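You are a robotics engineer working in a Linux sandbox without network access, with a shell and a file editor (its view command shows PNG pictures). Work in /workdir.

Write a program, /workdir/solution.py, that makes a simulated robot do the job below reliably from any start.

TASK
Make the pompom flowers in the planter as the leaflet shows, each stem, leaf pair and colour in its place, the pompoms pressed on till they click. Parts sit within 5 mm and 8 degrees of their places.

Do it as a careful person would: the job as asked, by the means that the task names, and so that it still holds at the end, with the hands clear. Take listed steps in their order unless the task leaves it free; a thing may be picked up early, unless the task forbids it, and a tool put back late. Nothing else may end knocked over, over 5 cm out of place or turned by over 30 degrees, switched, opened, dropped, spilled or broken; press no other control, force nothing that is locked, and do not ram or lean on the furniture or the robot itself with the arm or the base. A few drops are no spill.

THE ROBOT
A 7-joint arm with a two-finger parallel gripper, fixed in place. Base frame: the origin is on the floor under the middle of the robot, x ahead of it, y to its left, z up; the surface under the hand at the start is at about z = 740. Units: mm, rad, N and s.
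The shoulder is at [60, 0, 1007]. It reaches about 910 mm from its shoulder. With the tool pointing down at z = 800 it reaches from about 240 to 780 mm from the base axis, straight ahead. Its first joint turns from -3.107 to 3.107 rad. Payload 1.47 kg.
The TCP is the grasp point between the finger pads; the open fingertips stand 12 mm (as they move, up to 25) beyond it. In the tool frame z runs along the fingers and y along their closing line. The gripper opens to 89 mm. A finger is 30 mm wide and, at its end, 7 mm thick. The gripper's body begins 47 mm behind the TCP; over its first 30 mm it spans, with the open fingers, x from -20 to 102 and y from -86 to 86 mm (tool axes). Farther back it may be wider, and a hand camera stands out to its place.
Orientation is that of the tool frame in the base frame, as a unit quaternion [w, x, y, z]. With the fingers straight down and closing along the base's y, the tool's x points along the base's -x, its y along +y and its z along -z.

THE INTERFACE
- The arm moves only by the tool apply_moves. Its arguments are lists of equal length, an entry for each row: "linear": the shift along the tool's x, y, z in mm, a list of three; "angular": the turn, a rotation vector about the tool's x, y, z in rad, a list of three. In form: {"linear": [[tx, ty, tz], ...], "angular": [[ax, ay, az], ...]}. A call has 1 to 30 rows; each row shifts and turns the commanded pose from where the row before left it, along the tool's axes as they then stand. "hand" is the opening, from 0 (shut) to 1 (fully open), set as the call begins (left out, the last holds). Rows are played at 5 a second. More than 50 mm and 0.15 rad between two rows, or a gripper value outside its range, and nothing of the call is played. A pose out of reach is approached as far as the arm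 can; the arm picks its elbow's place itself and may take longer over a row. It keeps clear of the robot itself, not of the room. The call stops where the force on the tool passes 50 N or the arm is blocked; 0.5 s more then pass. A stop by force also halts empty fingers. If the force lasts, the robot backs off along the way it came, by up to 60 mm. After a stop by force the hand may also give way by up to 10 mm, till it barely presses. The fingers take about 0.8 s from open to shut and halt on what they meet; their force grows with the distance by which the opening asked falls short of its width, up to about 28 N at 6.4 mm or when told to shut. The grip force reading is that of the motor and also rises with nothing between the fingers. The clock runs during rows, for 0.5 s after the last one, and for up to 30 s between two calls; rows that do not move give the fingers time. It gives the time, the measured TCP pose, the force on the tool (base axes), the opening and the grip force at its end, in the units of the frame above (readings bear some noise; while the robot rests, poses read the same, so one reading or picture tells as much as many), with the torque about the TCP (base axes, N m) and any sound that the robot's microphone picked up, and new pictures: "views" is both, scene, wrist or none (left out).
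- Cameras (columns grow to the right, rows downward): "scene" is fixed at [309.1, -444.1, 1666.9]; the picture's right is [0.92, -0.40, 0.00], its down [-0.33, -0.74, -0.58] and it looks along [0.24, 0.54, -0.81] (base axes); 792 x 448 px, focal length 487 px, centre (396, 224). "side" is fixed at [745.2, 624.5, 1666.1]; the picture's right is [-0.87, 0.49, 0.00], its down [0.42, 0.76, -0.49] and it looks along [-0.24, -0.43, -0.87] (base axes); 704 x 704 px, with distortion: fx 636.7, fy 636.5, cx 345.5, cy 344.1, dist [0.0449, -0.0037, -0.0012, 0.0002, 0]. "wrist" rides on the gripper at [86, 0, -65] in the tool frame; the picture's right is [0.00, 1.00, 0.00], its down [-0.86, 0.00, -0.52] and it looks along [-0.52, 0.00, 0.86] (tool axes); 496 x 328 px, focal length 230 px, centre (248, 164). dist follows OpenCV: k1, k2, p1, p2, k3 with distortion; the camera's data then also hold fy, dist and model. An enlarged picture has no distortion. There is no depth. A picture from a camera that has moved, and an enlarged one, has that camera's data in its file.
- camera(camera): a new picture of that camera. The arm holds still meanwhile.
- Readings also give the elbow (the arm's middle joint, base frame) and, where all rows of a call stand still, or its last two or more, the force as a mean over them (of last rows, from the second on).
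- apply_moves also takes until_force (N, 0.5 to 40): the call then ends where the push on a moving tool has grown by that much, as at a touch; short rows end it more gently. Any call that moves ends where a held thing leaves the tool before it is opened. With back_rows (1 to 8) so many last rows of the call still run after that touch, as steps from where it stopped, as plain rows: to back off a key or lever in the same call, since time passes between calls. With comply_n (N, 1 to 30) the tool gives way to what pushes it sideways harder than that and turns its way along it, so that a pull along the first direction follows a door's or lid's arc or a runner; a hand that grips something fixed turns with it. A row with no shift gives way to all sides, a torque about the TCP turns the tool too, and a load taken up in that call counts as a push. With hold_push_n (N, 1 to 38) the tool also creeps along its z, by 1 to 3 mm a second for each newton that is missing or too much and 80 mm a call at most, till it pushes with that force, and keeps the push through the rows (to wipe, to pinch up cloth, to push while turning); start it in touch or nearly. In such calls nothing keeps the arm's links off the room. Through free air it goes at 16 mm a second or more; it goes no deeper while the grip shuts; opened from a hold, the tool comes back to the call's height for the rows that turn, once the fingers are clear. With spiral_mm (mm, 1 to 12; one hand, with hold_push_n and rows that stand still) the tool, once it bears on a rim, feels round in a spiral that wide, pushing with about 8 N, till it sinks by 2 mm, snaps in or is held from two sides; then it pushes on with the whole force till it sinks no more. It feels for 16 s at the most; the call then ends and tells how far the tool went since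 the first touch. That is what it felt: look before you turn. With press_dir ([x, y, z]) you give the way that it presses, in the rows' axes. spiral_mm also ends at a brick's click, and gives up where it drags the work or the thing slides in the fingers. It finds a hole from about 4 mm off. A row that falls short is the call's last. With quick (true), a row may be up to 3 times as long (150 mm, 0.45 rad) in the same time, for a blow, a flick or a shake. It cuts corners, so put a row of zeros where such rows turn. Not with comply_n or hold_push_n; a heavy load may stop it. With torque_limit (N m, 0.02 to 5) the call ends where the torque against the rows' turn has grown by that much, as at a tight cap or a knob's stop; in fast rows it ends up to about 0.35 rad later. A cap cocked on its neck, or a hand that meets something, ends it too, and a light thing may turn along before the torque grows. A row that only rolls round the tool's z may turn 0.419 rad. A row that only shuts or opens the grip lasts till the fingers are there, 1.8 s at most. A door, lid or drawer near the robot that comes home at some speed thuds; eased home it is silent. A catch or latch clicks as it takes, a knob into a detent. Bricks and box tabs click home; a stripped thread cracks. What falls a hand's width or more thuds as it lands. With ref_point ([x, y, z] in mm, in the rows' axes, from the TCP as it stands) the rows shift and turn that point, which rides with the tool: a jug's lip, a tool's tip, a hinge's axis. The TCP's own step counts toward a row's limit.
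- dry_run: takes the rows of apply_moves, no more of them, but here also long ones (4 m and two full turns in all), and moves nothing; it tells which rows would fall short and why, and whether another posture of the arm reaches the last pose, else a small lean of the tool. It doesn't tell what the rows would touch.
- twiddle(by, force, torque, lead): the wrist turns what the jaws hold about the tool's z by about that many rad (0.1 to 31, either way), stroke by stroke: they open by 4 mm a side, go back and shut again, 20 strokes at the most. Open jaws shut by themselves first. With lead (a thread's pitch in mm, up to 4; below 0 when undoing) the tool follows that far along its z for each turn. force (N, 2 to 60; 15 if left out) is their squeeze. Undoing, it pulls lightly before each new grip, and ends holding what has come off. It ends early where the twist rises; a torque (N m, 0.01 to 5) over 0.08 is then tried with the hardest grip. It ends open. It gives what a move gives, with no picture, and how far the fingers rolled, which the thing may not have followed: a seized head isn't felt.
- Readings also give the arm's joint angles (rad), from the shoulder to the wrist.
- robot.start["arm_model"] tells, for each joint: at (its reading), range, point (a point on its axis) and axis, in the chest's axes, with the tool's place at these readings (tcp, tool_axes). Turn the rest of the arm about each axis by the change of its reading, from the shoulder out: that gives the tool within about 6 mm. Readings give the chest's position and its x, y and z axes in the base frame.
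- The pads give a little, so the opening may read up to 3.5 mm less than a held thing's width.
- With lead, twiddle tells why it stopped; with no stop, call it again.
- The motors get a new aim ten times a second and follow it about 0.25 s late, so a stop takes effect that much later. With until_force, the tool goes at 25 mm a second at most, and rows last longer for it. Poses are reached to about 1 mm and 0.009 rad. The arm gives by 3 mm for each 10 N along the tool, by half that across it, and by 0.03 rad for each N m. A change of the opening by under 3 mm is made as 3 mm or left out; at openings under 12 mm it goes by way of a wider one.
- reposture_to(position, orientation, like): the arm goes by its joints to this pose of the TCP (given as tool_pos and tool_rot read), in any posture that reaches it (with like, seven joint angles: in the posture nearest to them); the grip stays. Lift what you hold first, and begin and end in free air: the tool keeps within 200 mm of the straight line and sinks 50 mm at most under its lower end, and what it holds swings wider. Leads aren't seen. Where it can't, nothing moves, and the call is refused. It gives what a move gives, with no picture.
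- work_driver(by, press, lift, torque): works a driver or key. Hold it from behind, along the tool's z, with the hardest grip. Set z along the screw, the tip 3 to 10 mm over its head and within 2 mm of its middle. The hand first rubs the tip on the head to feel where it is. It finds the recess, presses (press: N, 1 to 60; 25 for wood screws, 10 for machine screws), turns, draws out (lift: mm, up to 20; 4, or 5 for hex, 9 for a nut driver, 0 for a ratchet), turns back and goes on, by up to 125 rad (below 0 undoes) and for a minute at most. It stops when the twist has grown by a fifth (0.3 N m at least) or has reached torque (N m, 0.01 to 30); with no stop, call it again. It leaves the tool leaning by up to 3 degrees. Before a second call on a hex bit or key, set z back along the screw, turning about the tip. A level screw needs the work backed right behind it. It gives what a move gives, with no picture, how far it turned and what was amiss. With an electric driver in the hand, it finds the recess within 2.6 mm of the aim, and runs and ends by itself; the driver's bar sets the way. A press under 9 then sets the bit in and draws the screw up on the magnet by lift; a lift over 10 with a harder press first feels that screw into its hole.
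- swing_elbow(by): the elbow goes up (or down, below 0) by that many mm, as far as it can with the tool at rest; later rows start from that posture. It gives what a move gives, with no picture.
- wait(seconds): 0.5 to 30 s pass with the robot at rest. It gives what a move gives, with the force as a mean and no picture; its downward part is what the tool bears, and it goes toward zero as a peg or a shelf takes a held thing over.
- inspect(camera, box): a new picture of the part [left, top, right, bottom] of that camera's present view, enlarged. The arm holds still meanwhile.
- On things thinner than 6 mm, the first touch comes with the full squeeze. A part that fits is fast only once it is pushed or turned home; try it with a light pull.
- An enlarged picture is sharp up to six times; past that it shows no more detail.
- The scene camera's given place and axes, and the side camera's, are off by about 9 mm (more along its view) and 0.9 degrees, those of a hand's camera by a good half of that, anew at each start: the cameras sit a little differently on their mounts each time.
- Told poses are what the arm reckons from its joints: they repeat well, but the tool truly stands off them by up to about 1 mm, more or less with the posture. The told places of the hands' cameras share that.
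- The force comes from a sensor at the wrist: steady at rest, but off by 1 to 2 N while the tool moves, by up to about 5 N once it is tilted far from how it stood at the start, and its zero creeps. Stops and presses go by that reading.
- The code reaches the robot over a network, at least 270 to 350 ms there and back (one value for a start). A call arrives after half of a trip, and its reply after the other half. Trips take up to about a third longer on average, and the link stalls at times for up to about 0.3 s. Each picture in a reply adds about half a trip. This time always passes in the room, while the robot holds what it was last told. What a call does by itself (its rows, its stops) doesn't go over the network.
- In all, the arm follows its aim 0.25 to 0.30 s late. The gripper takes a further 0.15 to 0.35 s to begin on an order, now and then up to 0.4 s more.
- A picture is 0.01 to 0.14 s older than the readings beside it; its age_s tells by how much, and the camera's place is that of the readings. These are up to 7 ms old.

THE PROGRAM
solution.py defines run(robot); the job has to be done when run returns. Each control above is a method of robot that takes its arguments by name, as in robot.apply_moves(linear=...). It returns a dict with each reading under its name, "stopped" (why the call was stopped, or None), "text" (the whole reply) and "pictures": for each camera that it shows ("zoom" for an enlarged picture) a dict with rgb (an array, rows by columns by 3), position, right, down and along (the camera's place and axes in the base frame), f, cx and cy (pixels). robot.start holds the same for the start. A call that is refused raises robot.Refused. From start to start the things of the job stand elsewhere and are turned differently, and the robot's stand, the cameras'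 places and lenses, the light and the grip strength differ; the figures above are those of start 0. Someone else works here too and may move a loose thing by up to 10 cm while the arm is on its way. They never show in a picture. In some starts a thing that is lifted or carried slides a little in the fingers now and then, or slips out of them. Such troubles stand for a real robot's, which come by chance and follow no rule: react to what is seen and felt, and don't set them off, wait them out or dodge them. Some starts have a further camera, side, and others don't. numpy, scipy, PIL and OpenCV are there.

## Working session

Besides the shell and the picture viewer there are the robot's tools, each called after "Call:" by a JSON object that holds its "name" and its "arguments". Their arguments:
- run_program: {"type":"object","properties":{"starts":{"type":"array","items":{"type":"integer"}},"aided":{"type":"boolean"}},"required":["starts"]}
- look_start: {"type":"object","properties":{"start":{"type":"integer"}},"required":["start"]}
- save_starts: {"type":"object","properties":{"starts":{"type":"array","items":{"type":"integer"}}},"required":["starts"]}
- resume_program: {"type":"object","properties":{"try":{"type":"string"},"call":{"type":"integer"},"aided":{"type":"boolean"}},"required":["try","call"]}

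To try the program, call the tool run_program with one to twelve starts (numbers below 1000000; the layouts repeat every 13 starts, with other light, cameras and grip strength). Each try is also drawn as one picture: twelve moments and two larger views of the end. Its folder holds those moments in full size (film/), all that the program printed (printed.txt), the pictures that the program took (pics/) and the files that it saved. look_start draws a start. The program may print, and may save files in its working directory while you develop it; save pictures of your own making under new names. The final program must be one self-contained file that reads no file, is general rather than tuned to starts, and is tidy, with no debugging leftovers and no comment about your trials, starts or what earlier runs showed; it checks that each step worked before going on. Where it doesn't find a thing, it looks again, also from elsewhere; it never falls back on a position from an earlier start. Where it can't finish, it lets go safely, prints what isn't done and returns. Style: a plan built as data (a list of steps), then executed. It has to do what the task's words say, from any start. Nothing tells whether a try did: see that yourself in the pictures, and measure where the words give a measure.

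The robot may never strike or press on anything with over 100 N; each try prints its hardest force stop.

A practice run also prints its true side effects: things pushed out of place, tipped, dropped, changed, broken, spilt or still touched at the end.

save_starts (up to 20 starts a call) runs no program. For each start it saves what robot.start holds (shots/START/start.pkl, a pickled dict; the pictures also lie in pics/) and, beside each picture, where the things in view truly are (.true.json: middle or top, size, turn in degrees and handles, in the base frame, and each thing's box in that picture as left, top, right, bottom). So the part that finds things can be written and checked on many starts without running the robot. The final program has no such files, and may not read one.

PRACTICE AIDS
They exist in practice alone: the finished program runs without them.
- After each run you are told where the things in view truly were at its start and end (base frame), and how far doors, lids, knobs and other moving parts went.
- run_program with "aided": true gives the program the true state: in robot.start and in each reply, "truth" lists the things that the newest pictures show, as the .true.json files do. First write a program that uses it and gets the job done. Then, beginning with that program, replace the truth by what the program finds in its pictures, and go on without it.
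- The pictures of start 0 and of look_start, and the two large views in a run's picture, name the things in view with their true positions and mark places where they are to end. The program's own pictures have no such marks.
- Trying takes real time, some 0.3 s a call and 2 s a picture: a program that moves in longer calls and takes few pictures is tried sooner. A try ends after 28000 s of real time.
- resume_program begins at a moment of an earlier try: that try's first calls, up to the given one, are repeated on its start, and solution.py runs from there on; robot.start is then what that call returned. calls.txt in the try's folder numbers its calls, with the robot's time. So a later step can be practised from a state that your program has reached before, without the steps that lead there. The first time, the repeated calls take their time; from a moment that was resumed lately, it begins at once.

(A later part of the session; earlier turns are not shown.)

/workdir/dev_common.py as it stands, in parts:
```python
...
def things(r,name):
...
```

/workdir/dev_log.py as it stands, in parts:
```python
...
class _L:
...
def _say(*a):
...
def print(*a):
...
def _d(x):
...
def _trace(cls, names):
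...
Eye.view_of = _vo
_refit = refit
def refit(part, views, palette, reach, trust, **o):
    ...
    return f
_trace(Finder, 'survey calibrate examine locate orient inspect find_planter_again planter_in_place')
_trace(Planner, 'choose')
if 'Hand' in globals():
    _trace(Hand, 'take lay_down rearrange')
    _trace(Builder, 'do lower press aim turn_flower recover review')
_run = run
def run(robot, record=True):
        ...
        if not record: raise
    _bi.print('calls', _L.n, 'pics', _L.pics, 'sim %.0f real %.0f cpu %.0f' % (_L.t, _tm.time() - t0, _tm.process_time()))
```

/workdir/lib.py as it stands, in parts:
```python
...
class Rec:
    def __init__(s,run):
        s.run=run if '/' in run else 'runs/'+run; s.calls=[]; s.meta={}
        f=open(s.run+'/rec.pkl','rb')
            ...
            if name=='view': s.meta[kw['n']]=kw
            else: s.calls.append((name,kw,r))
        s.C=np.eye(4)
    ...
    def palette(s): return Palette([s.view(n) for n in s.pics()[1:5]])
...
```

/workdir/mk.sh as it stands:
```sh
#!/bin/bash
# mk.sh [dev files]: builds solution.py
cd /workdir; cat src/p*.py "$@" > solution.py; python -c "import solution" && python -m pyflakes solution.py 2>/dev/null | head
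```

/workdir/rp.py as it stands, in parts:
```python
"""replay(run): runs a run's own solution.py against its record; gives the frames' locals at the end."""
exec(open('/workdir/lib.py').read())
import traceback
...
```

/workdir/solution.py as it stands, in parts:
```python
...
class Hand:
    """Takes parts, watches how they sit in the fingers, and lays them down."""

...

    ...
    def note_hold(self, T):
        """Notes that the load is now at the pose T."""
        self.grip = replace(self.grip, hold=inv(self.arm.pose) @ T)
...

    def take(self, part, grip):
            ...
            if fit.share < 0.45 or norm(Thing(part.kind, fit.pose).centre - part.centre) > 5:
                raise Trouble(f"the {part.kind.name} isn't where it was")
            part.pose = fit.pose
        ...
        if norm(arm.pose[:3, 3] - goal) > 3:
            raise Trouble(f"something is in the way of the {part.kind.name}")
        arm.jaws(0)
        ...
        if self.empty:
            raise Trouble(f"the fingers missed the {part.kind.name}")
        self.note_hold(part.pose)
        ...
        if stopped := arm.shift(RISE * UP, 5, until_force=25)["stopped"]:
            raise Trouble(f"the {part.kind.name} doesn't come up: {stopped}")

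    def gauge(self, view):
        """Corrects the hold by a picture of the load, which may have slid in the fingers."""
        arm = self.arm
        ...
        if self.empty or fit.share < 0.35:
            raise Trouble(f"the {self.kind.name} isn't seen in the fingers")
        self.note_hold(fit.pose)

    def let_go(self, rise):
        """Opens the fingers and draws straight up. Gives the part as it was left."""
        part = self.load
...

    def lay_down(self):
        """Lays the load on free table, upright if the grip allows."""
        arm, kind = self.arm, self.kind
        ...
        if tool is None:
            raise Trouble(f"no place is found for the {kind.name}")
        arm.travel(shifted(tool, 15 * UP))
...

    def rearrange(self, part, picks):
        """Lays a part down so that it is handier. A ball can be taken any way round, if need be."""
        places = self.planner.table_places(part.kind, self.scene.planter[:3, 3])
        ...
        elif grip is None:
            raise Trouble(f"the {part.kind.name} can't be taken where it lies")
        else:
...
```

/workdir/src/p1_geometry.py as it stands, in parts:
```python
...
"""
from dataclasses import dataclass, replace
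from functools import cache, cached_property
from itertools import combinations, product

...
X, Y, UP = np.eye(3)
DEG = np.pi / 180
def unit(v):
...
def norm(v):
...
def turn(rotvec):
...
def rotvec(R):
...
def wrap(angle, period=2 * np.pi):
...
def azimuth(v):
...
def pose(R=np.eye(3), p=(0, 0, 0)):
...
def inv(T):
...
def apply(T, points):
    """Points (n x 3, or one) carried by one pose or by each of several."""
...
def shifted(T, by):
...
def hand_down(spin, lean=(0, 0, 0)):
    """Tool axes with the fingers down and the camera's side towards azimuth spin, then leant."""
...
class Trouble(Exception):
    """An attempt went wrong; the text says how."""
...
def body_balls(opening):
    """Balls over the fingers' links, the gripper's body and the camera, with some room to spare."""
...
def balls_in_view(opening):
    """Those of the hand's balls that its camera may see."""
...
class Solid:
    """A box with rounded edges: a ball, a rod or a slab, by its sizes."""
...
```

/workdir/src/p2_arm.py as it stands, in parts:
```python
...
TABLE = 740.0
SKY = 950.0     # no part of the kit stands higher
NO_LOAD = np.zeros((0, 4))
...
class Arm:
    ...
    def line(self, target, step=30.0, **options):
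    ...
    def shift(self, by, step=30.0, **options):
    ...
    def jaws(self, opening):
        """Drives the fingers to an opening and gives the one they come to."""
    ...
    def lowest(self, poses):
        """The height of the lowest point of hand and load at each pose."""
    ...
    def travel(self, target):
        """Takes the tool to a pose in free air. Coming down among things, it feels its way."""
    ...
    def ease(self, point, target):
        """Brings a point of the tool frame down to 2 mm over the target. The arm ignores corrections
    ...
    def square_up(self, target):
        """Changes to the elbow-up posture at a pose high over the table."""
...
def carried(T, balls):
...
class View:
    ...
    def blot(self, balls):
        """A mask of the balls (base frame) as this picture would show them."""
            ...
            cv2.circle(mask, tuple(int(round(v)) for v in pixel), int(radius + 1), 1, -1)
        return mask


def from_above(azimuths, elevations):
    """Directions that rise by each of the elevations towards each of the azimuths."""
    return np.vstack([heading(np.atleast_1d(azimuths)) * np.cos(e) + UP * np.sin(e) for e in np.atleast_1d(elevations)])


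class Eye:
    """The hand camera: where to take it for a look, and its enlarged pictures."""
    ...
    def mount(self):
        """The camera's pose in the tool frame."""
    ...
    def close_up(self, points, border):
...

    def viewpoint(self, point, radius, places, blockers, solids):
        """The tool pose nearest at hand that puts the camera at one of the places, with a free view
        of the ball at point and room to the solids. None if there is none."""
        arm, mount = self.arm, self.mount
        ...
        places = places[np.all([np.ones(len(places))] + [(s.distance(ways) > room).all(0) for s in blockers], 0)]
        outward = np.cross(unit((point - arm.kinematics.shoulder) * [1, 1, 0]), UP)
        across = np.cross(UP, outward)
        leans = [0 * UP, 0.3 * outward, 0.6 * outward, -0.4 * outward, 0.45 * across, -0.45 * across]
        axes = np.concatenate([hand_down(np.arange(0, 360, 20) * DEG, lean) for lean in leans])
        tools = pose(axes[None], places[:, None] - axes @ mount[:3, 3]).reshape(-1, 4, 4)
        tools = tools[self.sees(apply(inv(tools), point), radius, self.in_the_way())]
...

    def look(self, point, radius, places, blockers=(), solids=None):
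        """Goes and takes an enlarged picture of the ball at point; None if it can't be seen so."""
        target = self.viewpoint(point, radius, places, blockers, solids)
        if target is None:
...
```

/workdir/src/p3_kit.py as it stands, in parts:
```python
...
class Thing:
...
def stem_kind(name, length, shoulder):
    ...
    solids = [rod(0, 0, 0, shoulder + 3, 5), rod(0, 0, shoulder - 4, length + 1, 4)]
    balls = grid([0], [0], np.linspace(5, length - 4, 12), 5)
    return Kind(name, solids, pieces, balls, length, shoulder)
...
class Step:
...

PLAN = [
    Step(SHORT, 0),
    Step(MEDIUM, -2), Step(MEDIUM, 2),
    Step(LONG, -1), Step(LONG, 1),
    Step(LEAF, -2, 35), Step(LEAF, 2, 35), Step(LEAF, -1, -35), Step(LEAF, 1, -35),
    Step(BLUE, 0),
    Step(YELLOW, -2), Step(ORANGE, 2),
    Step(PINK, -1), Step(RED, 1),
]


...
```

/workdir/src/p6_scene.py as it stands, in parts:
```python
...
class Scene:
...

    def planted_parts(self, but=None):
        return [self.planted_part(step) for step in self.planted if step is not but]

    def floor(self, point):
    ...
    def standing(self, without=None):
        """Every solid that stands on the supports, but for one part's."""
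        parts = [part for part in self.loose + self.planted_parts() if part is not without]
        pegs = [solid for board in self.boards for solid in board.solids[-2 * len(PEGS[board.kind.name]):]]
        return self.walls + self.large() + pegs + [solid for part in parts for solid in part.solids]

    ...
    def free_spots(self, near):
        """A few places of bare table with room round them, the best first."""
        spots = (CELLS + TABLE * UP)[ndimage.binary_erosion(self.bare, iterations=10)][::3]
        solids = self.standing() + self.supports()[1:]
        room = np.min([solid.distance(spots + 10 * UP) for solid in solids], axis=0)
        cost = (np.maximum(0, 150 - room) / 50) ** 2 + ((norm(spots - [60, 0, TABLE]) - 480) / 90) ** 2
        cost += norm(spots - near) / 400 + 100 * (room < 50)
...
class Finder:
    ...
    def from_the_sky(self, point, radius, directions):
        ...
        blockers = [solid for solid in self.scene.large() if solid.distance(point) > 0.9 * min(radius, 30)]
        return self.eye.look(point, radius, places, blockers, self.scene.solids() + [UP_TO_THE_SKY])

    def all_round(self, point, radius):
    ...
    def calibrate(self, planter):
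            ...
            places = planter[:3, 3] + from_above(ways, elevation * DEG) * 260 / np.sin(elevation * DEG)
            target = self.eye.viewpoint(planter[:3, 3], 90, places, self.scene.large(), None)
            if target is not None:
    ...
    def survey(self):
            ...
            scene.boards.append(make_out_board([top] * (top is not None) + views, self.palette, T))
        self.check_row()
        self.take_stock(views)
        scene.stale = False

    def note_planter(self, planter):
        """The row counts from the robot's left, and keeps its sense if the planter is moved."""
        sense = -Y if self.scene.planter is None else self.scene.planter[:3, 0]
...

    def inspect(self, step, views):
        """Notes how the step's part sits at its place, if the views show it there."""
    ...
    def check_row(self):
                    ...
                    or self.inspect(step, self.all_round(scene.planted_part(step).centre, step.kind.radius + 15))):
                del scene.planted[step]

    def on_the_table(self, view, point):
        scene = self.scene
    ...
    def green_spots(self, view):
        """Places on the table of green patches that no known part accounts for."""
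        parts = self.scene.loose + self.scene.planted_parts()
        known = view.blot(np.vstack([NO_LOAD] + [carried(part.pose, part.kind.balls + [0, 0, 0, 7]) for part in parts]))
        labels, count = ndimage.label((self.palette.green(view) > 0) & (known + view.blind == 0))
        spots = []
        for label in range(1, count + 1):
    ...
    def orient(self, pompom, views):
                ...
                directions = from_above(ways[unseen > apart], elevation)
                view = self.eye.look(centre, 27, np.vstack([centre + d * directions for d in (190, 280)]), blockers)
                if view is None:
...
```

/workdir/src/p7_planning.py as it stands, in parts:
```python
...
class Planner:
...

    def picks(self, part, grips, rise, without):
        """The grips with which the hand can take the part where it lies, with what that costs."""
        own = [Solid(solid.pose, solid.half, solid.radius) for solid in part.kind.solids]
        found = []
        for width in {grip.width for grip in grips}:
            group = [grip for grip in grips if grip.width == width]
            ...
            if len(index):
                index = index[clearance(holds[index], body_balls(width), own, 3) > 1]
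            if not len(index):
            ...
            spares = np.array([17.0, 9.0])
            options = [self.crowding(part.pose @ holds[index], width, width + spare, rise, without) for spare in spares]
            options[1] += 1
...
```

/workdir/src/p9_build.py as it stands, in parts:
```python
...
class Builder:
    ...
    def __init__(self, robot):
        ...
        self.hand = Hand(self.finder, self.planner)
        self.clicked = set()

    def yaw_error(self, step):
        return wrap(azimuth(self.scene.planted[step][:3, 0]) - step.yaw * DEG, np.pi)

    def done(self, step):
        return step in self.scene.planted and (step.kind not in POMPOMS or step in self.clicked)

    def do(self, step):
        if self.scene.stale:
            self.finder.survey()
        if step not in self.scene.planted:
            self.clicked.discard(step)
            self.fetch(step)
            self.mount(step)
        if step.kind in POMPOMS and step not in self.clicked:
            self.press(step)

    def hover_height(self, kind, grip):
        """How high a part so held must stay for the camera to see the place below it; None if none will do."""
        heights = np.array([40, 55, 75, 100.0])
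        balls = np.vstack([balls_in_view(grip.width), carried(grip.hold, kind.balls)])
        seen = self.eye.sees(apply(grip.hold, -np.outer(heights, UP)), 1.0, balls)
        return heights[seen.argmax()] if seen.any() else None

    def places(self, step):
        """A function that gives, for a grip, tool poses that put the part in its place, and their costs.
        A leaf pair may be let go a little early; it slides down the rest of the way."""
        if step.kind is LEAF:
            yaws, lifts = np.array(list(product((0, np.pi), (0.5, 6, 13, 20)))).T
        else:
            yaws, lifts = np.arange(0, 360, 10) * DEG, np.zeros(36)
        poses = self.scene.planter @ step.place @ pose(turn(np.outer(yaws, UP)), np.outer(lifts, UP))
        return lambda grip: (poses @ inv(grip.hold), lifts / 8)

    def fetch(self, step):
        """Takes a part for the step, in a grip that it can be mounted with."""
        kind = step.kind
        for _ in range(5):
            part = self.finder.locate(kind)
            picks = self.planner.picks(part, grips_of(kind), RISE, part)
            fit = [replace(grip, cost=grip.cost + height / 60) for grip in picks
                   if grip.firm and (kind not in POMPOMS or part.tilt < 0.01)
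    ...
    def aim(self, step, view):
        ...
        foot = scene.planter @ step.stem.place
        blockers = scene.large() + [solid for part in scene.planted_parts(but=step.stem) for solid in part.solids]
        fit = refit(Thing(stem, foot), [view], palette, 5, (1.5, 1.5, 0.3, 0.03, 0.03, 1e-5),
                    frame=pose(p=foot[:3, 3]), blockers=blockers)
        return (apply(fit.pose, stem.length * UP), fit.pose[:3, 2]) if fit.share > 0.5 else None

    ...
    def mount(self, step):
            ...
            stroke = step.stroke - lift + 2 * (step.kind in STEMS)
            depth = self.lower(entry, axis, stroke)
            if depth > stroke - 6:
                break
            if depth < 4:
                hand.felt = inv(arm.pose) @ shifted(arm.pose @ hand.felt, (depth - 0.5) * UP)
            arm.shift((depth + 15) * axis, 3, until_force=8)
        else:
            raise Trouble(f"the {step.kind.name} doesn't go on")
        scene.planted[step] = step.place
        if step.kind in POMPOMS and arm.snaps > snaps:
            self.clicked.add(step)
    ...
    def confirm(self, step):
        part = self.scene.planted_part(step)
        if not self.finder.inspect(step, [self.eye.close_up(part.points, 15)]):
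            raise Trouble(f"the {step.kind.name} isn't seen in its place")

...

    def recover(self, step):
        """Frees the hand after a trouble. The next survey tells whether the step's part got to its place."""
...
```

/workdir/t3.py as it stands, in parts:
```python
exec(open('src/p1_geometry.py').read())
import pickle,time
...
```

```bash
cd /workdir && python - <<'E'
import re
def sub(f,a,b,n=1):
    s=open('src/'+f).read(); assert s.count(a)>=1,(f,a); open('src/'+f,'w').write(s.replace(a,b) if n==0 else s.replace(a,b,n))
sub('p1_geometry.py','from itertools import combinations, product','from itertools import accumulate, combinations, product')
sub('p1_geometry.py','from dataclasses import','from collections import Counter\nfrom dataclasses import')
# views
sub('p2_arm.py','''        return mask


def from_above''','''        return mask

    def without(self, things, margin):
        """This view, blind also where it would show the things."""
        balls = [carried(thing.pose, thing.kind.balls + [0, 0, 0, margin]) for thing in things]
        return replace(self, blind=np.maximum(self.blind, self.blot(np.vstack([NO_LOAD] + balls))))


def from_above''')
sub('p2_arm.py','''    def viewpoint(self, point, radius, places, blockers, solids):
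        """The tool pose nearest at hand that puts the camera at one of the places, with a free view
        of the ball at point and room to the solids. None if there is none."""''','''    def viewpoint(self, point, radius, places, blockers=(), solids=None, axes=None):
        """The tool pose nearest at hand that puts the camera at one of the places, with a free view
        of the ball at point, room to the solids and, if given, one of those axes. None if there is none."""''')
sub('p2_arm.py','''        outward = np.cross(unit((point - arm.kinematics.shoulder) * [1, 1, 0]), UP)
        across = np.cross(UP, outward)
        leans = [0 * UP, 0.3 * outward, 0.6 * outward, -0.4 * outward, 0.45 * across, -0.45 * across]
        axes = np.concatenate([hand_down(np.arange(0, 360, 20) * DEG, lean) for lean in leans])
''','''        if axes is None:
            outward = np.cross(unit((point - arm.kinematics.shoulder) * [1, 1, 0]), UP)
            across = np.cross(UP, outward)
            leans = [0 * UP, 0.3 * outward, 0.6 * outward, -0.4 * outward, 0.45 * across, -0.45 * across]
            axes = np.concatenate([hand_down(np.arange(0, 360, 20) * DEG, lean) for lean in leans])
''')
sub('p2_arm.py','''    def look(self, point, radius, places, blockers=(), solids=None):
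        """Goes and takes an enlarged picture of the ball at point; None if it can't be seen so."""
        target = self.viewpoint(point, radius, places, blockers, solids)''','''    def look(self, point, radius, places, **options):
        """Goes and takes an enlarged picture of the ball at point; None if it can't be seen so."""
        target = self.viewpoint(point, radius, places, **options)''')
sub('p3_kit.py','np.linspace(5, length - 4, 12), 5)','np.linspace(5, length - 4, 20), 5)')
sub('p3_kit.py','''PLAN = [
    Step(SHORT, 0),
    Step(MEDIUM, -2), Step(MEDIUM, 2),
    Step(LONG, -1), Step(LONG, 1),
    Step(LEAF, -2, 35), Step(LEAF, 2, 35), Step(LEAF, -1, -35), Step(LEAF, 1, -35),
    Step(BLUE, 0),
    Step(YELLOW, -2), Step(ORANGE, 2),
    Step(PINK, -1), Step(RED, 1),
]
''','''PANELS = [
    [Step(SHORT, 0)],
    [Step(MEDIUM, -2), Step(MEDIUM, 2)],
    [Step(LONG, -1), Step(LONG, 1)],
    [Step(LEAF, -2, 35), Step(LEAF, 2, 35), Step(LEAF, -1, -35), Step(LEAF, 1, -35)],
    [Step(BLUE, 0)],
    [Step(YELLOW, -2), Step(ORANGE, 2)],
    [Step(PINK, -1), Step(RED, 1)],
]
PLAN = [step for panel in PANELS for step in panel]
''')
# scene
sub('p6_scene.py','''    def planted_parts(self, but=None):
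        return [self.planted_part(step) for step in self.planted if step is not but]
''','''    def planted_parts(self):
        return [self.planted_part(step) for step in self.planted]

    def parts(self, but=None):
        """All the parts that aren't in the hand, but for one."""
        return [part for part in self.loose + self.planted_parts()
                if but is None or part.kind is not but.kind or norm(part.centre - but.centre) > 12]

    def flower(self, hole):
        """The steps whose parts are planted at a hole, from the stem up."""
        return [step for step in PLAN if step.hole == hole and step in self.planted]
''')
sub('p6_scene.py','''        parts = [part for part in self.loose + self.planted_parts() if part is not without]
''','')
sub('p6_scene.py','[solid for part in parts for solid in part.solids]','[solid for part in self.parts(without) for solid in part.solids]')
sub('p6_scene.py','''        spots = (CELLS + TABLE * UP)[ndimage.binary_erosion(self.bare, iterations=10)][::3]
        solids = self.standing() + self.supports()[1:]
        room = np.min([solid.distance(spots + 10 * UP) for solid in solids], axis=0)
''','''        inland = CELL * ndimage.distance_transform_edt(ndimage.binary_fill_holes(np.pad(self.bare, 1)))[1:-1, 1:-1]
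        bare = ndimage.binary_erosion(self.bare, iterations=6) & (inland > 55)
        spots = (CELLS + TABLE * UP)[bare][::3]
        solids = self.standing() + self.supports()[1:]
        room = np.min([solid.distance(spots + 10 * UP) for solid in solids] + [inland[bare][::3]], axis=0)
''')
sub('p6_scene.py','''        return self.eye.look(point, radius, places, blockers, self.scene.solids() + [UP_TO_THE_SKY])
''','''        return self.eye.look(point, radius, places, blockers=blockers, solids=self.scene.solids() + [UP_TO_THE_SKY])
''')
sub('p6_scene.py','places, self.scene.large(), None)','places, self.scene.large())')
sub('p6_scene.py','for d in (190, 280)]), blockers)','for d in (190, 280)]), blockers=blockers)')
s=open('src/p6_scene.py').read()
a=s.index('    def inspect(self, step, views):'); b=s.index('    def on_the_table')
s=s[:a]+'''    def refit(self, part, views, reach, trust, **options):
        """Fits a part to the views. Its outline doesn't show behind other things, or before its like."""
        others = self.scene.parts(but=part)
        alike = [other for other in others if (other.kind in POMPOMS) == (part.kind in POMPOMS)]
        blockers = self.scene.large() + [solid for other in others for solid in other.solids]
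        views = [view.without(alike, 2) for view in views]
        return fit_part(part, views, self.palette, reach, trust, blockers=blockers, **options)

    def inspect(self, step, views):
        """Notes how the step's part sits at its place, if the views show it there."""
        scene, kind = self.scene, step.kind
        place = scene.planter @ step.place
        trust = (1.5, 1.5, 1.5, 0.03, 0.03, 1e-5) if kind in STEMS else (2.5, 2.5, 2, 0.04, 0.04, 0.2)
        fits = []
        for yaw in (0, 20, -20, 40, -40, 60, -60, 80, -80) if kind is LEAF else (0,):
            guess = Thing(kind, place @ pose(turn(yaw * DEG * UP)))
            fit = self.refit(guess, views, 5, trust, frame=pose(p=place[:3, 3]))
            if fit.share > 0.55 and norm(Thing(kind, fit.pose).centre - guess.centre) < 8:
                fits.append(fit)
                if fit.share > 0.75:
                    break
        if fits:
            scene.planted[step] = inv(scene.planter) @ max(fits, key=lambda fit: fit.share).pose
        return bool(fits)

    def inspect_closely(self, step):
        return self.inspect(step, self.all_round(self.scene.planted_part(step).centre, step.kind.radius + 15))

    def check_row(self):
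        """Looks how all that was planted sits, and forgets what isn't there. What carries a part is there."""
        scene = self.scene
        views = self.all_round(scene.planter[:3, 3] + 60 * UP, 150) if scene.planted else []
        if views and not self.planter_in_place(views[-1]):
            self.find_planter_again()
        for step in [step for step in reversed(PLAN) if step in scene.planted]:
            carries = step is not scene.flower(step.hole)[-1]
            if not (carries and step.kind in STEMS or self.inspect(step, views) or self.inspect_closely(step) or carries):
                del scene.planted[step]

'''+s[b:]
s=s.replace('''        parts = self.scene.loose + self.scene.planted_parts()
        known = view.blot(np.vstack([NO_LOAD] + [carried(part.pose, part.kind.balls + [0, 0, 0, 7]) for part in parts]))
        labels, count = ndimage.label((self.palette.green(view) > 0) & (known + view.blind == 0))
''','''        labels, count = ndimage.label(self.palette.green(view) > view.without(self.scene.parts(), 7).blind)
''')
open('src/p6_scene.py','w').write(s)
sub('p5_finding.py','refit(','fit_part(',0)
# planner
sub('p7_planning.py','''    def picks(self, part, grips, rise, without):
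        """The grips with which the hand can take the part where it lies, with what that costs."""
        own = [Solid(solid.pose, solid.half, solid.radius) for solid in part.kind.solids]
        found = []
''','''    def picks(self, part, rise):
        """The grips with which the hand can take the part where it lies, with what that costs."""
        grips, found = grips_of(part.kind), []
''')
sub('p7_planning.py','body_balls(width), own, 3)','body_balls(width), part.kind.solids, 3)')
sub('p7_planning.py','width + spare, rise, without)','width + spare, rise, part)')
E
cat > src/p8_hand.py <<'E'


# ---------------------------------------------------------------- taking parts and laying them down

RISE = 50.0     # the hand comes to a part, and leaves it, straight up and down by this much


class Hand:
    """Takes parts, watches how they sit in the fingers, and lays them down."""

    def __init__(self, finder, planner):
        self.finder, self.planner = finder, planner
        self.arm, self.eye, self.scene = finder.arm, finder.eye, finder.scene
        self.kind = self.grip = None
        self.felt = None    # the hold as it follows from touches, without the last picture's say

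    @property
    def load(self):
        return Thing(self.kind, self.arm.pose @ self.grip.hold)

    @property
    def empty(self):
        return self.kind is None or not -7 < self.arm.opening - self.grip.width < 4

    def note_hold(self, T):
        """Notes that the load is now at the pose T."""
        self.grip = replace(self.grip, hold=inv(self.arm.pose) @ T)
        self.arm.load = carried(self.grip.hold, self.kind.balls)

    def sighted(self, part, view):
        """The part as a picture shows it just before it is gripped."""
        fit = self.finder.refit(part, [view], 4, (2, 2, 0.3, 0.005, 0.005, 0.03))
        if fit.length < 40:
            return part
        seen = Thing(part.kind, fit.pose)
        if fit.share < 0.45 or norm(seen.centre - part.centre) > 5:
            raise Trouble(f"the {part.kind.name} isn't where it was")
        return seen

    def from_overhead(self, part, axes):
        """A pompom is placed best by a steep picture, taken with the hand turned as for the grip."""
        direction = from_above(azimuth(axes[:, 0]), 76 * DEG)
        for distance in (160, 220, 280) if part.kind in POMPOMS else ():
            if view := self.eye.look(part.centre, 25, part.centre + distance * direction, axes=axes[None]):
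                return self.sighted(part, view)
        return None

    def close_on(self, part, grip):
        """Brings the open fingers round a part and shuts them on it."""
        arm, axes = self.arm, (part.pose @ inv(grip.hold))[:3, :3]
        arm.jaws(grip.opening)
        overhead = self.from_overhead(part, axes)
        part = overhead or part
        arm.travel(shifted(part.pose @ inv(grip.hold), RISE * UP))
        seen = self.sighted(part, self.eye.close_up(part.points, 12))
        part = overhead if overhead and norm(seen.centre - overhead.centre) < 2.5 else seen
        goal = (part.pose @ inv(grip.hold))[:3, 3]
        arm.ease(np.zeros(3), goal - 2 * UP)
        if norm(arm.pose[:3, 3] - goal) > 3:
            raise Trouble(f"something is in the way of the {part.kind.name}")
        if not -7 < arm.jaws(0) - grip.width < 4:
            raise Trouble(f"the fingers missed the {part.kind.name}")
        return part

    def take(self, part, grip):
        part = self.close_on(part, grip)
        self.kind, self.grip = part.kind, grip
        self.note_hold(part.pose)
        self.felt = self.grip.hold
        self.scene.loose = [other for other in self.scene.loose if norm(other.centre - part.centre) > 8]
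        if stopped := self.arm.shift(RISE * UP, 5, until_force=25)["stopped"]:
            raise Trouble(f"the {part.kind.name} doesn't come up: {stopped}")

    def gauge(self, view):
        """Corrects the hold by a picture of the load, which may have slid in the fingers."""
        arm = self.arm
        view = replace(view, blind=view.blot(carried(arm.pose, balls_in_view(arm.opening))))
        across = unit(np.cross(arm.pose[:3, 1], UP))
        frame = pose(np.array([across, np.cross(UP, across), UP]).T, apply(arm.pose, [0, 0, 10]))
        part = Thing(self.kind, arm.pose @ self.felt)
        sideways = 0.3 if self.kind in POMPOMS else 0.7
        fit = self.finder.refit(part, [view], 3, (sideways, 1.5, 1, 0.01, 0.03, 0.02), frame=frame)
        if fit.share < 0.6:
            loose = self.finder.refit(part, [view], 12, (4, 1.5, 6, 0.02, 0.25, 0.05), frame=frame)
            if loose.share > fit.share + 0.1:
                fit, self.felt = loose, inv(arm.pose) @ loose.pose
        if self.empty or fit.share < 0.35:
            raise Trouble(f"the {self.kind.name} isn't seen in the fingers")
        self.note_hold(fit.pose)

    def let_go(self, rise):
        """Opens the fingers and draws straight up."""
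        arm = self.arm
        arm.jaws(arm.opening + 14)
        self.kind, arm.load = None, NO_LOAD
        if stopped := arm.shift(rise * UP, 5, until_force=6)["stopped"]:
            raise Trouble("the hand doesn't come free: " + stopped)

    def lay_down(self):
        """Lays the load on free table, upright if the grip allows."""
        arm, kind = self.arm, self.kind
        places = self.planner.table_places(kind, self.scene.planter[:3, 3])
        _, tool = self.planner.best_place(self.grip, *places(self.grip), RISE)
        if tool is None:
            raise Trouble(f"no place is found for the {kind.name}")
        arm.travel(shifted(tool, 15 * UP))
        if self.empty:
            raise Trouble(f"the {kind.name} slipped out of the fingers")
        arm.shift(-20 * UP, 1.5, until_force=3)
        self.scene.loose.append(replace(self.load, doubt=np.inf))
        self.scene.upright[kind] = self.load.tilt < 20 * DEG
        self.let_go(RISE)

    def rearrange(self, part, picks):
        """Lays a part down so that it is handier. A ball can be taken any way round, if need be."""
        places = self.planner.table_places(part.kind, self.scene.planter[:3, 3])
        grip = self.planner.choose(picks, places, RISE)
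        if grip is None and part.kind in POMPOMS and part.tilt > 0.01:
            ball = Thing(part.kind, pose(p=part.centre - part.kind.middle))
            self.rearrange(ball, self.planner.picks(ball, RISE))
            self.scene.upright[part.kind] = False
        elif grip is None:
            raise Trouble(f"the {part.kind.name} can't be taken where it lies")
        else:
            self.take(part, grip)
            self.lay_down()

    def free(self):
        """Lays down what the hand holds, or else opens it and draws it up out of the way."""
        arm = self.arm
        if self.empty:
            if self.kind:
                self.scene.upright[self.kind] = False
            self.kind, arm.load = None, NO_LOAD
            arm.jaws(arm.opening + 14)
        arm.shift(np.clip(SKY - arm.lowest(arm.pose), 0, 110) * UP, 5, until_force=10)
        if self.kind:
            self.lay_down()
E
python - <<'E'
s=open('/workdir/src/p9_build.py').read()
a=s.index('    def yaw_error'); b=s.index('    def hover_height')
s=s[:a].replace('        self.clicked = set()\n','        self.clicked = set()\n        self.turns, self.troubles = Counter(), Counter()\n')+'''    def yaw_error(self, step):
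        return wrap(azimuth(self.scene.planted[step][:3, 0]) - step.yaw * DEG, np.pi)

    def done(self, step):
        if step not in self.scene.planted:
            return False
        if step.kind is LEAF:
            return abs(self.yaw_error(step)) < min(3.5 + 0.25 * self.turns[step], 6.5) * DEG
        return step.kind in STEMS or step in self.clicked

    def advance(self, step):
        """Does the next thing that the step lacks."""
        if step not in self.scene.planted:
            self.clicked.discard(step)
            self.fetch(step)
            self.mount(step)
        elif step.kind is LEAF:
            self.turn_flower(step)
        else:
            self.press(step)

    def work_through(self, steps):
        """Works till the steps are done and a look at the whole row bears it out. False if it gives up."""
        checked = False
        while True:
            step = next((step for step in steps if not self.done(step)), None)
            if step is None and checked:
                return True
            if self.troubles[step] > 7:
                return False
            try:
                if self.scene.stale:
                    self.hand.free()
                    self.finder.survey()
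                elif step:
                    self.advance(step)
                else:
                    self.finder.check_row()
                checked = step is None
            except (Trouble, self.arm.robot.Refused) as trouble:
                print(f"{step or 'checking the row'}: {trouble}")
                self.troubles[step] += 1
                self.scene.stale, checked = True, False

'''+s[b:]
s=s.replace('self.planner.picks(part, grips_of(kind), RISE, part)','self.planner.picks(part, RISE)')
s=s.replace('''        blockers = scene.large() + [solid for part in scene.planted_parts(but=step.stem) for solid in part.solids]
        fit = refit(Thing(stem, foot), [view], palette, 5, (1.5, 1.5, 0.3, 0.03, 0.03, 1e-5),
                    frame=pose(p=foot[:3, 3]), blockers=blockers)
''','''        fit = self.finder.refit(Thing(stem, foot), [view], 5, (1.5, 1.5, 0.3, 0.03, 0.03, 1e-5), frame=pose(p=foot[:3, 3]))
''')
s=s.replace('''            depth = self.lower(entry, axis, stroke)
            if depth > stroke - 6:''','''            scene.planted[step] = step.place     # should the part get away now, it may have gone home
            depth = self.lower(entry, axis, stroke)
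            if depth > stroke - 6:''')
s=s.replace('''            if depth < 4:
''','''            del scene.planted[step]
            if depth < 4:
''')
s=s.replace('''doesn't go on")
        scene.planted[step] = step.place
''','''doesn't go on")
''')
s=s.replace('''        part = self.scene.planted_part(step)
        if not self.finder.inspect(step, [self.eye.close_up(part.points, 15)]):
''','''        view = self.eye.close_up(self.scene.planted_part(step).points, 15)
        if not (self.finder.inspect(step, [view]) or self.finder.inspect_closely(step)):
''')
a=s.index('    def recover')
s=s[:a]+'''    def turn_flower(self, step):
        """A leaf pair that has swung aside is turned back with its stem, by the top of the flower."""
        arm, scene = self.arm, self.scene
        self.turns[step] += 1
        if self.turns[step] > 20:
            raise Trouble("the leaves don't stay as they are turned")
        top = scene.flower(step.hole)[-1]
        part = scene.planted_part(step.stem if top is step else top)
        grip = min(self.planner.picks(part, RISE), key=lambda grip: grip.cost, default=None)
        if grip is None:
            raise Trouble("the flower can't be gripped")
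        about = pose(p=self.hand.close_on(part, grip).centre)
        arm.line(about @ pose(turn(-self.yaw_error(step) * UP)) @ inv(about) @ arm.pose, until_force=8)
        self.hand.let_go(RISE + 20)
        if not self.finder.inspect_closely(step):
            raise Trouble("the leaves aren't seen")


def run(robot):
    builder = Builder(robot)
    arm = builder.arm
    arm.square_up(pose(hand_down(np.pi / 2 * np.sign(-arm.joints[6])), [480, arm.pose[1, 3] / 2, SKY + 110]))
    for count in accumulate(map(len, PANELS)):
        if not builder.work_through(PLAN[:count]):
            break
    try:
        builder.hand.free()
    except (Trouble, robot.Refused) as trouble:
        print(f"The hand isn't free: {trouble}")
    undone = [str(step) for step in PLAN if not builder.done(step)]
    print("Not done: " + ", ".join(undone) if undone else "All five flowers are built.")
'''
open('/workdir/src/p9_build.py','w').write(s)
s=open('/workdir/dev_log.py').read()
a=s.index('_refit = refit'); b=s.index("_trace(Finder")
s=s[:a]+'''_refit = Finder.refit
def _rf(self, part, views, reach, trust, **o):
    f = _refit(self, part, views, reach, trust, **o)
    if len(views) == 1 or part.kind is LEAF:
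        new = Thing(part.kind, f.pose)
        _say('    refit%d' % len(views), 'share %.2f len %.0f' % (f.share, f.length), 'moved', new.centre - part.centre, 'turned', rotvec(f.pose[:3, :3] @ part.pose[:3, :3].T) / DEG, _d(new))
    return f
Finder.refit = _rf
import io as _io, base64 as _b64, zlib as _zl
_OBJ = [*STEMS, LEAF, *POMPOMS, PLANTER, LEAFLET, *BOARDS, *PLAN]
_CLS = dict(Thing=Thing, Solid=Solid, Palette=Palette)
class _Pk(_pk.Pickler):
    def persistent_id(self, o):
        for k, c in _CLS.items():
            if o is c: return k
        return next((i for i, x in enumerate(_OBJ) if x is o), None)
class _Up(_pk.Unpickler):
    def persistent_load(self, i): return _CLS[i] if isinstance(i, str) else _OBJ[i]
def _save(b):
    if not _L.rec or b.hand.kind: return
    f = _io.BytesIO(); _Pk(f).dump((b.scene.__dict__, b.eye.correction, b.finder.palette, b.finder.surveys, b.clicked))
    _pk.dump(('state', dict(n=_L.n, data=_b64.b85encode(_zl.compress(f.getvalue()))), None), _L.rec); _L.rec.flush()
_STATE = None
_init = Builder.__init__
def _bi2(self, robot):
    _init(self, robot); _L.builder = self
    if _STATE:
        d, self.eye.correction, self.finder.palette, self.finder.surveys, self.clicked = _Up(_io.BytesIO(_zl.decompress(_b64.b85decode(_STATE)))).load()
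        self.scene.__dict__.update(d); self.arm.square_up = lambda T: None
        work = self.work_through
        self.work_through = lambda steps: all(map(self.done, steps)) and len(steps) < len(PLAN) or work(steps)
Builder.__init__ = _bi2
_adv = Builder.advance
def _ad(self, step):
    _save(self); _say('== advance', _d(step), 'turn %.1f' % (self.yaw_error(step) / DEG) if step.kind is LEAF and step in self.scene.planted else ''); return _adv(self, step)
Builder.advance = _ad
_loc = Finder.locate
def _lo(self, kind):
    _save(_L.builder); return _loc(self, kind)
Finder.locate = _lo
'''+s[b:]
s=s.replace("'do lower press aim turn_flower recover review'","'lower press aim'").replace("'take lay_down rearrange'","'take lay_down rearrange free'").replace("inspect find_planter_again","inspect check_row find_planter_again")
s=s.replace("    _bi.print('calls'","    _save(_L.builder); _bi.print('turns', sum(_L.builder.turns.values()), 'calls'")
open('/workdir/dev_log.py','w').write(s)
s=open('/workdir/lib.py').read()
s=s.replace("s.meta={}","s.meta={}; s.states={}").replace("            else: s.calls","            elif name=='state': s.states[kw['n']]=kw['data']\n            else: s.calls")
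open('/workdir/lib.py','w').write(s)
E
cat > dev_leaflet.py <<'E'
_chart = Finder.chart
def _ch(self, views):
    _chart(self, views)
    if self.scene.planter is not None and self.scene.leaflet and not hasattr(self, 'shot'):
        self.shot = 1; T = self.scene.leaflet[0].pose; c = apply(T, [18, -100, 35])
        places = c + np.vstack([d * from_above(azimuth(-T[:3, 0]) + np.array([-.4, 0, .4]), [.8, .95]) for d in (330, 380)])
        v = self.eye.look(c, 75, places); _say('LEAFLET', _d(v))
Finder.chart = _ch
E
./mk.sh dev_log.py dev_leaflet.py
```

```text
(no output)
```

```bash
cd /workdir && cat > ed.py <<'E'
def sub(f,a,b,n=1):
    f='/workdir/src/'+f if f[0]=='p' else '/workdir/'+f
    s=open(f).read(); assert s.count(a)>=1,(f,a); open(f,'w').write(s.replace(a,b) if n==0 else s.replace(a,b,n))
def cut(f,a,b,new):
    f='/workdir/src/'+f if f[0]=='p' else '/workdir/'+f
    s=open(f).read(); i=s.index(a); j=s.index(b,i+1) if b else len(s); open(f,'w').write(s[:i]+new+s[j:])
E
python - <<'E'
from ed import *
sub('p9_build.py','''            scene.planted[step] = step.place     # should the part get away now, it may have gone home
''','')
sub('p9_build.py','''            del scene.planted[step]
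''','')
sub('p9_build.py','''doesn't go on")
''','''doesn't go on")
        scene.planted[step] = step.place
''')
cut('p6_scene.py','    def inspect_closely','    def on_the_table','''    def inspect_closely(self, step):
        centre = apply(self.scene.planter @ step.place, step.kind.middle)
        return self.inspect(step, self.all_round(centre, step.kind.radius + 15))

    def check_row(self):
        """Looks how all that was planted sits, and forgets what isn't there. What carries a part is there."""
        scene = self.scene
        if not scene.planted:
            return
        views = self.all_round(scene.planter[:3, 3] + 60 * UP, 150)
        if views and not self.planter_in_place(views[-1]):
            self.find_planter_again()
        for step in [step for step in reversed(PLAN) if step in scene.planted]:
            carries = step is not scene.flower(step.hole)[-1]
            if not (carries and step.kind in STEMS or self.inspect(step, views) or self.inspect_closely(step) or carries):
                del scene.planted[step]

''')
sub('p6_scene.py','''        self.check_row()
        self.take_stock(views)
''','''        self.check_row()
        pending = [step for step in PLAN if step not in scene.planted]
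        if pending and self.surveys > 1:
            self.inspect_closely(pending[0])    # a part that got away may have fallen into its place
        self.take_stock(views)
''')
E
./mk.sh dev_log.py dev_leaflet.py
cat > res.py <<'E'
"""res.py RUN N [dev files]: builds solution.py with the state saved at or before call N"""
import sys,subprocess
exec(open('/workdir/lib.py').read())
R=Rec(sys.argv[1]);n=max(k for k in R.states if k<=int(sys.argv[2]))
open('/workdir/dev_state.py','w').write('_STATE = %r\n'%R.states[n])
subprocess.run(['./mk.sh','dev_log.py','dev_state.py']+sys.argv[3:]);print('resume at call',n)
E
```

```text
(no output)
```

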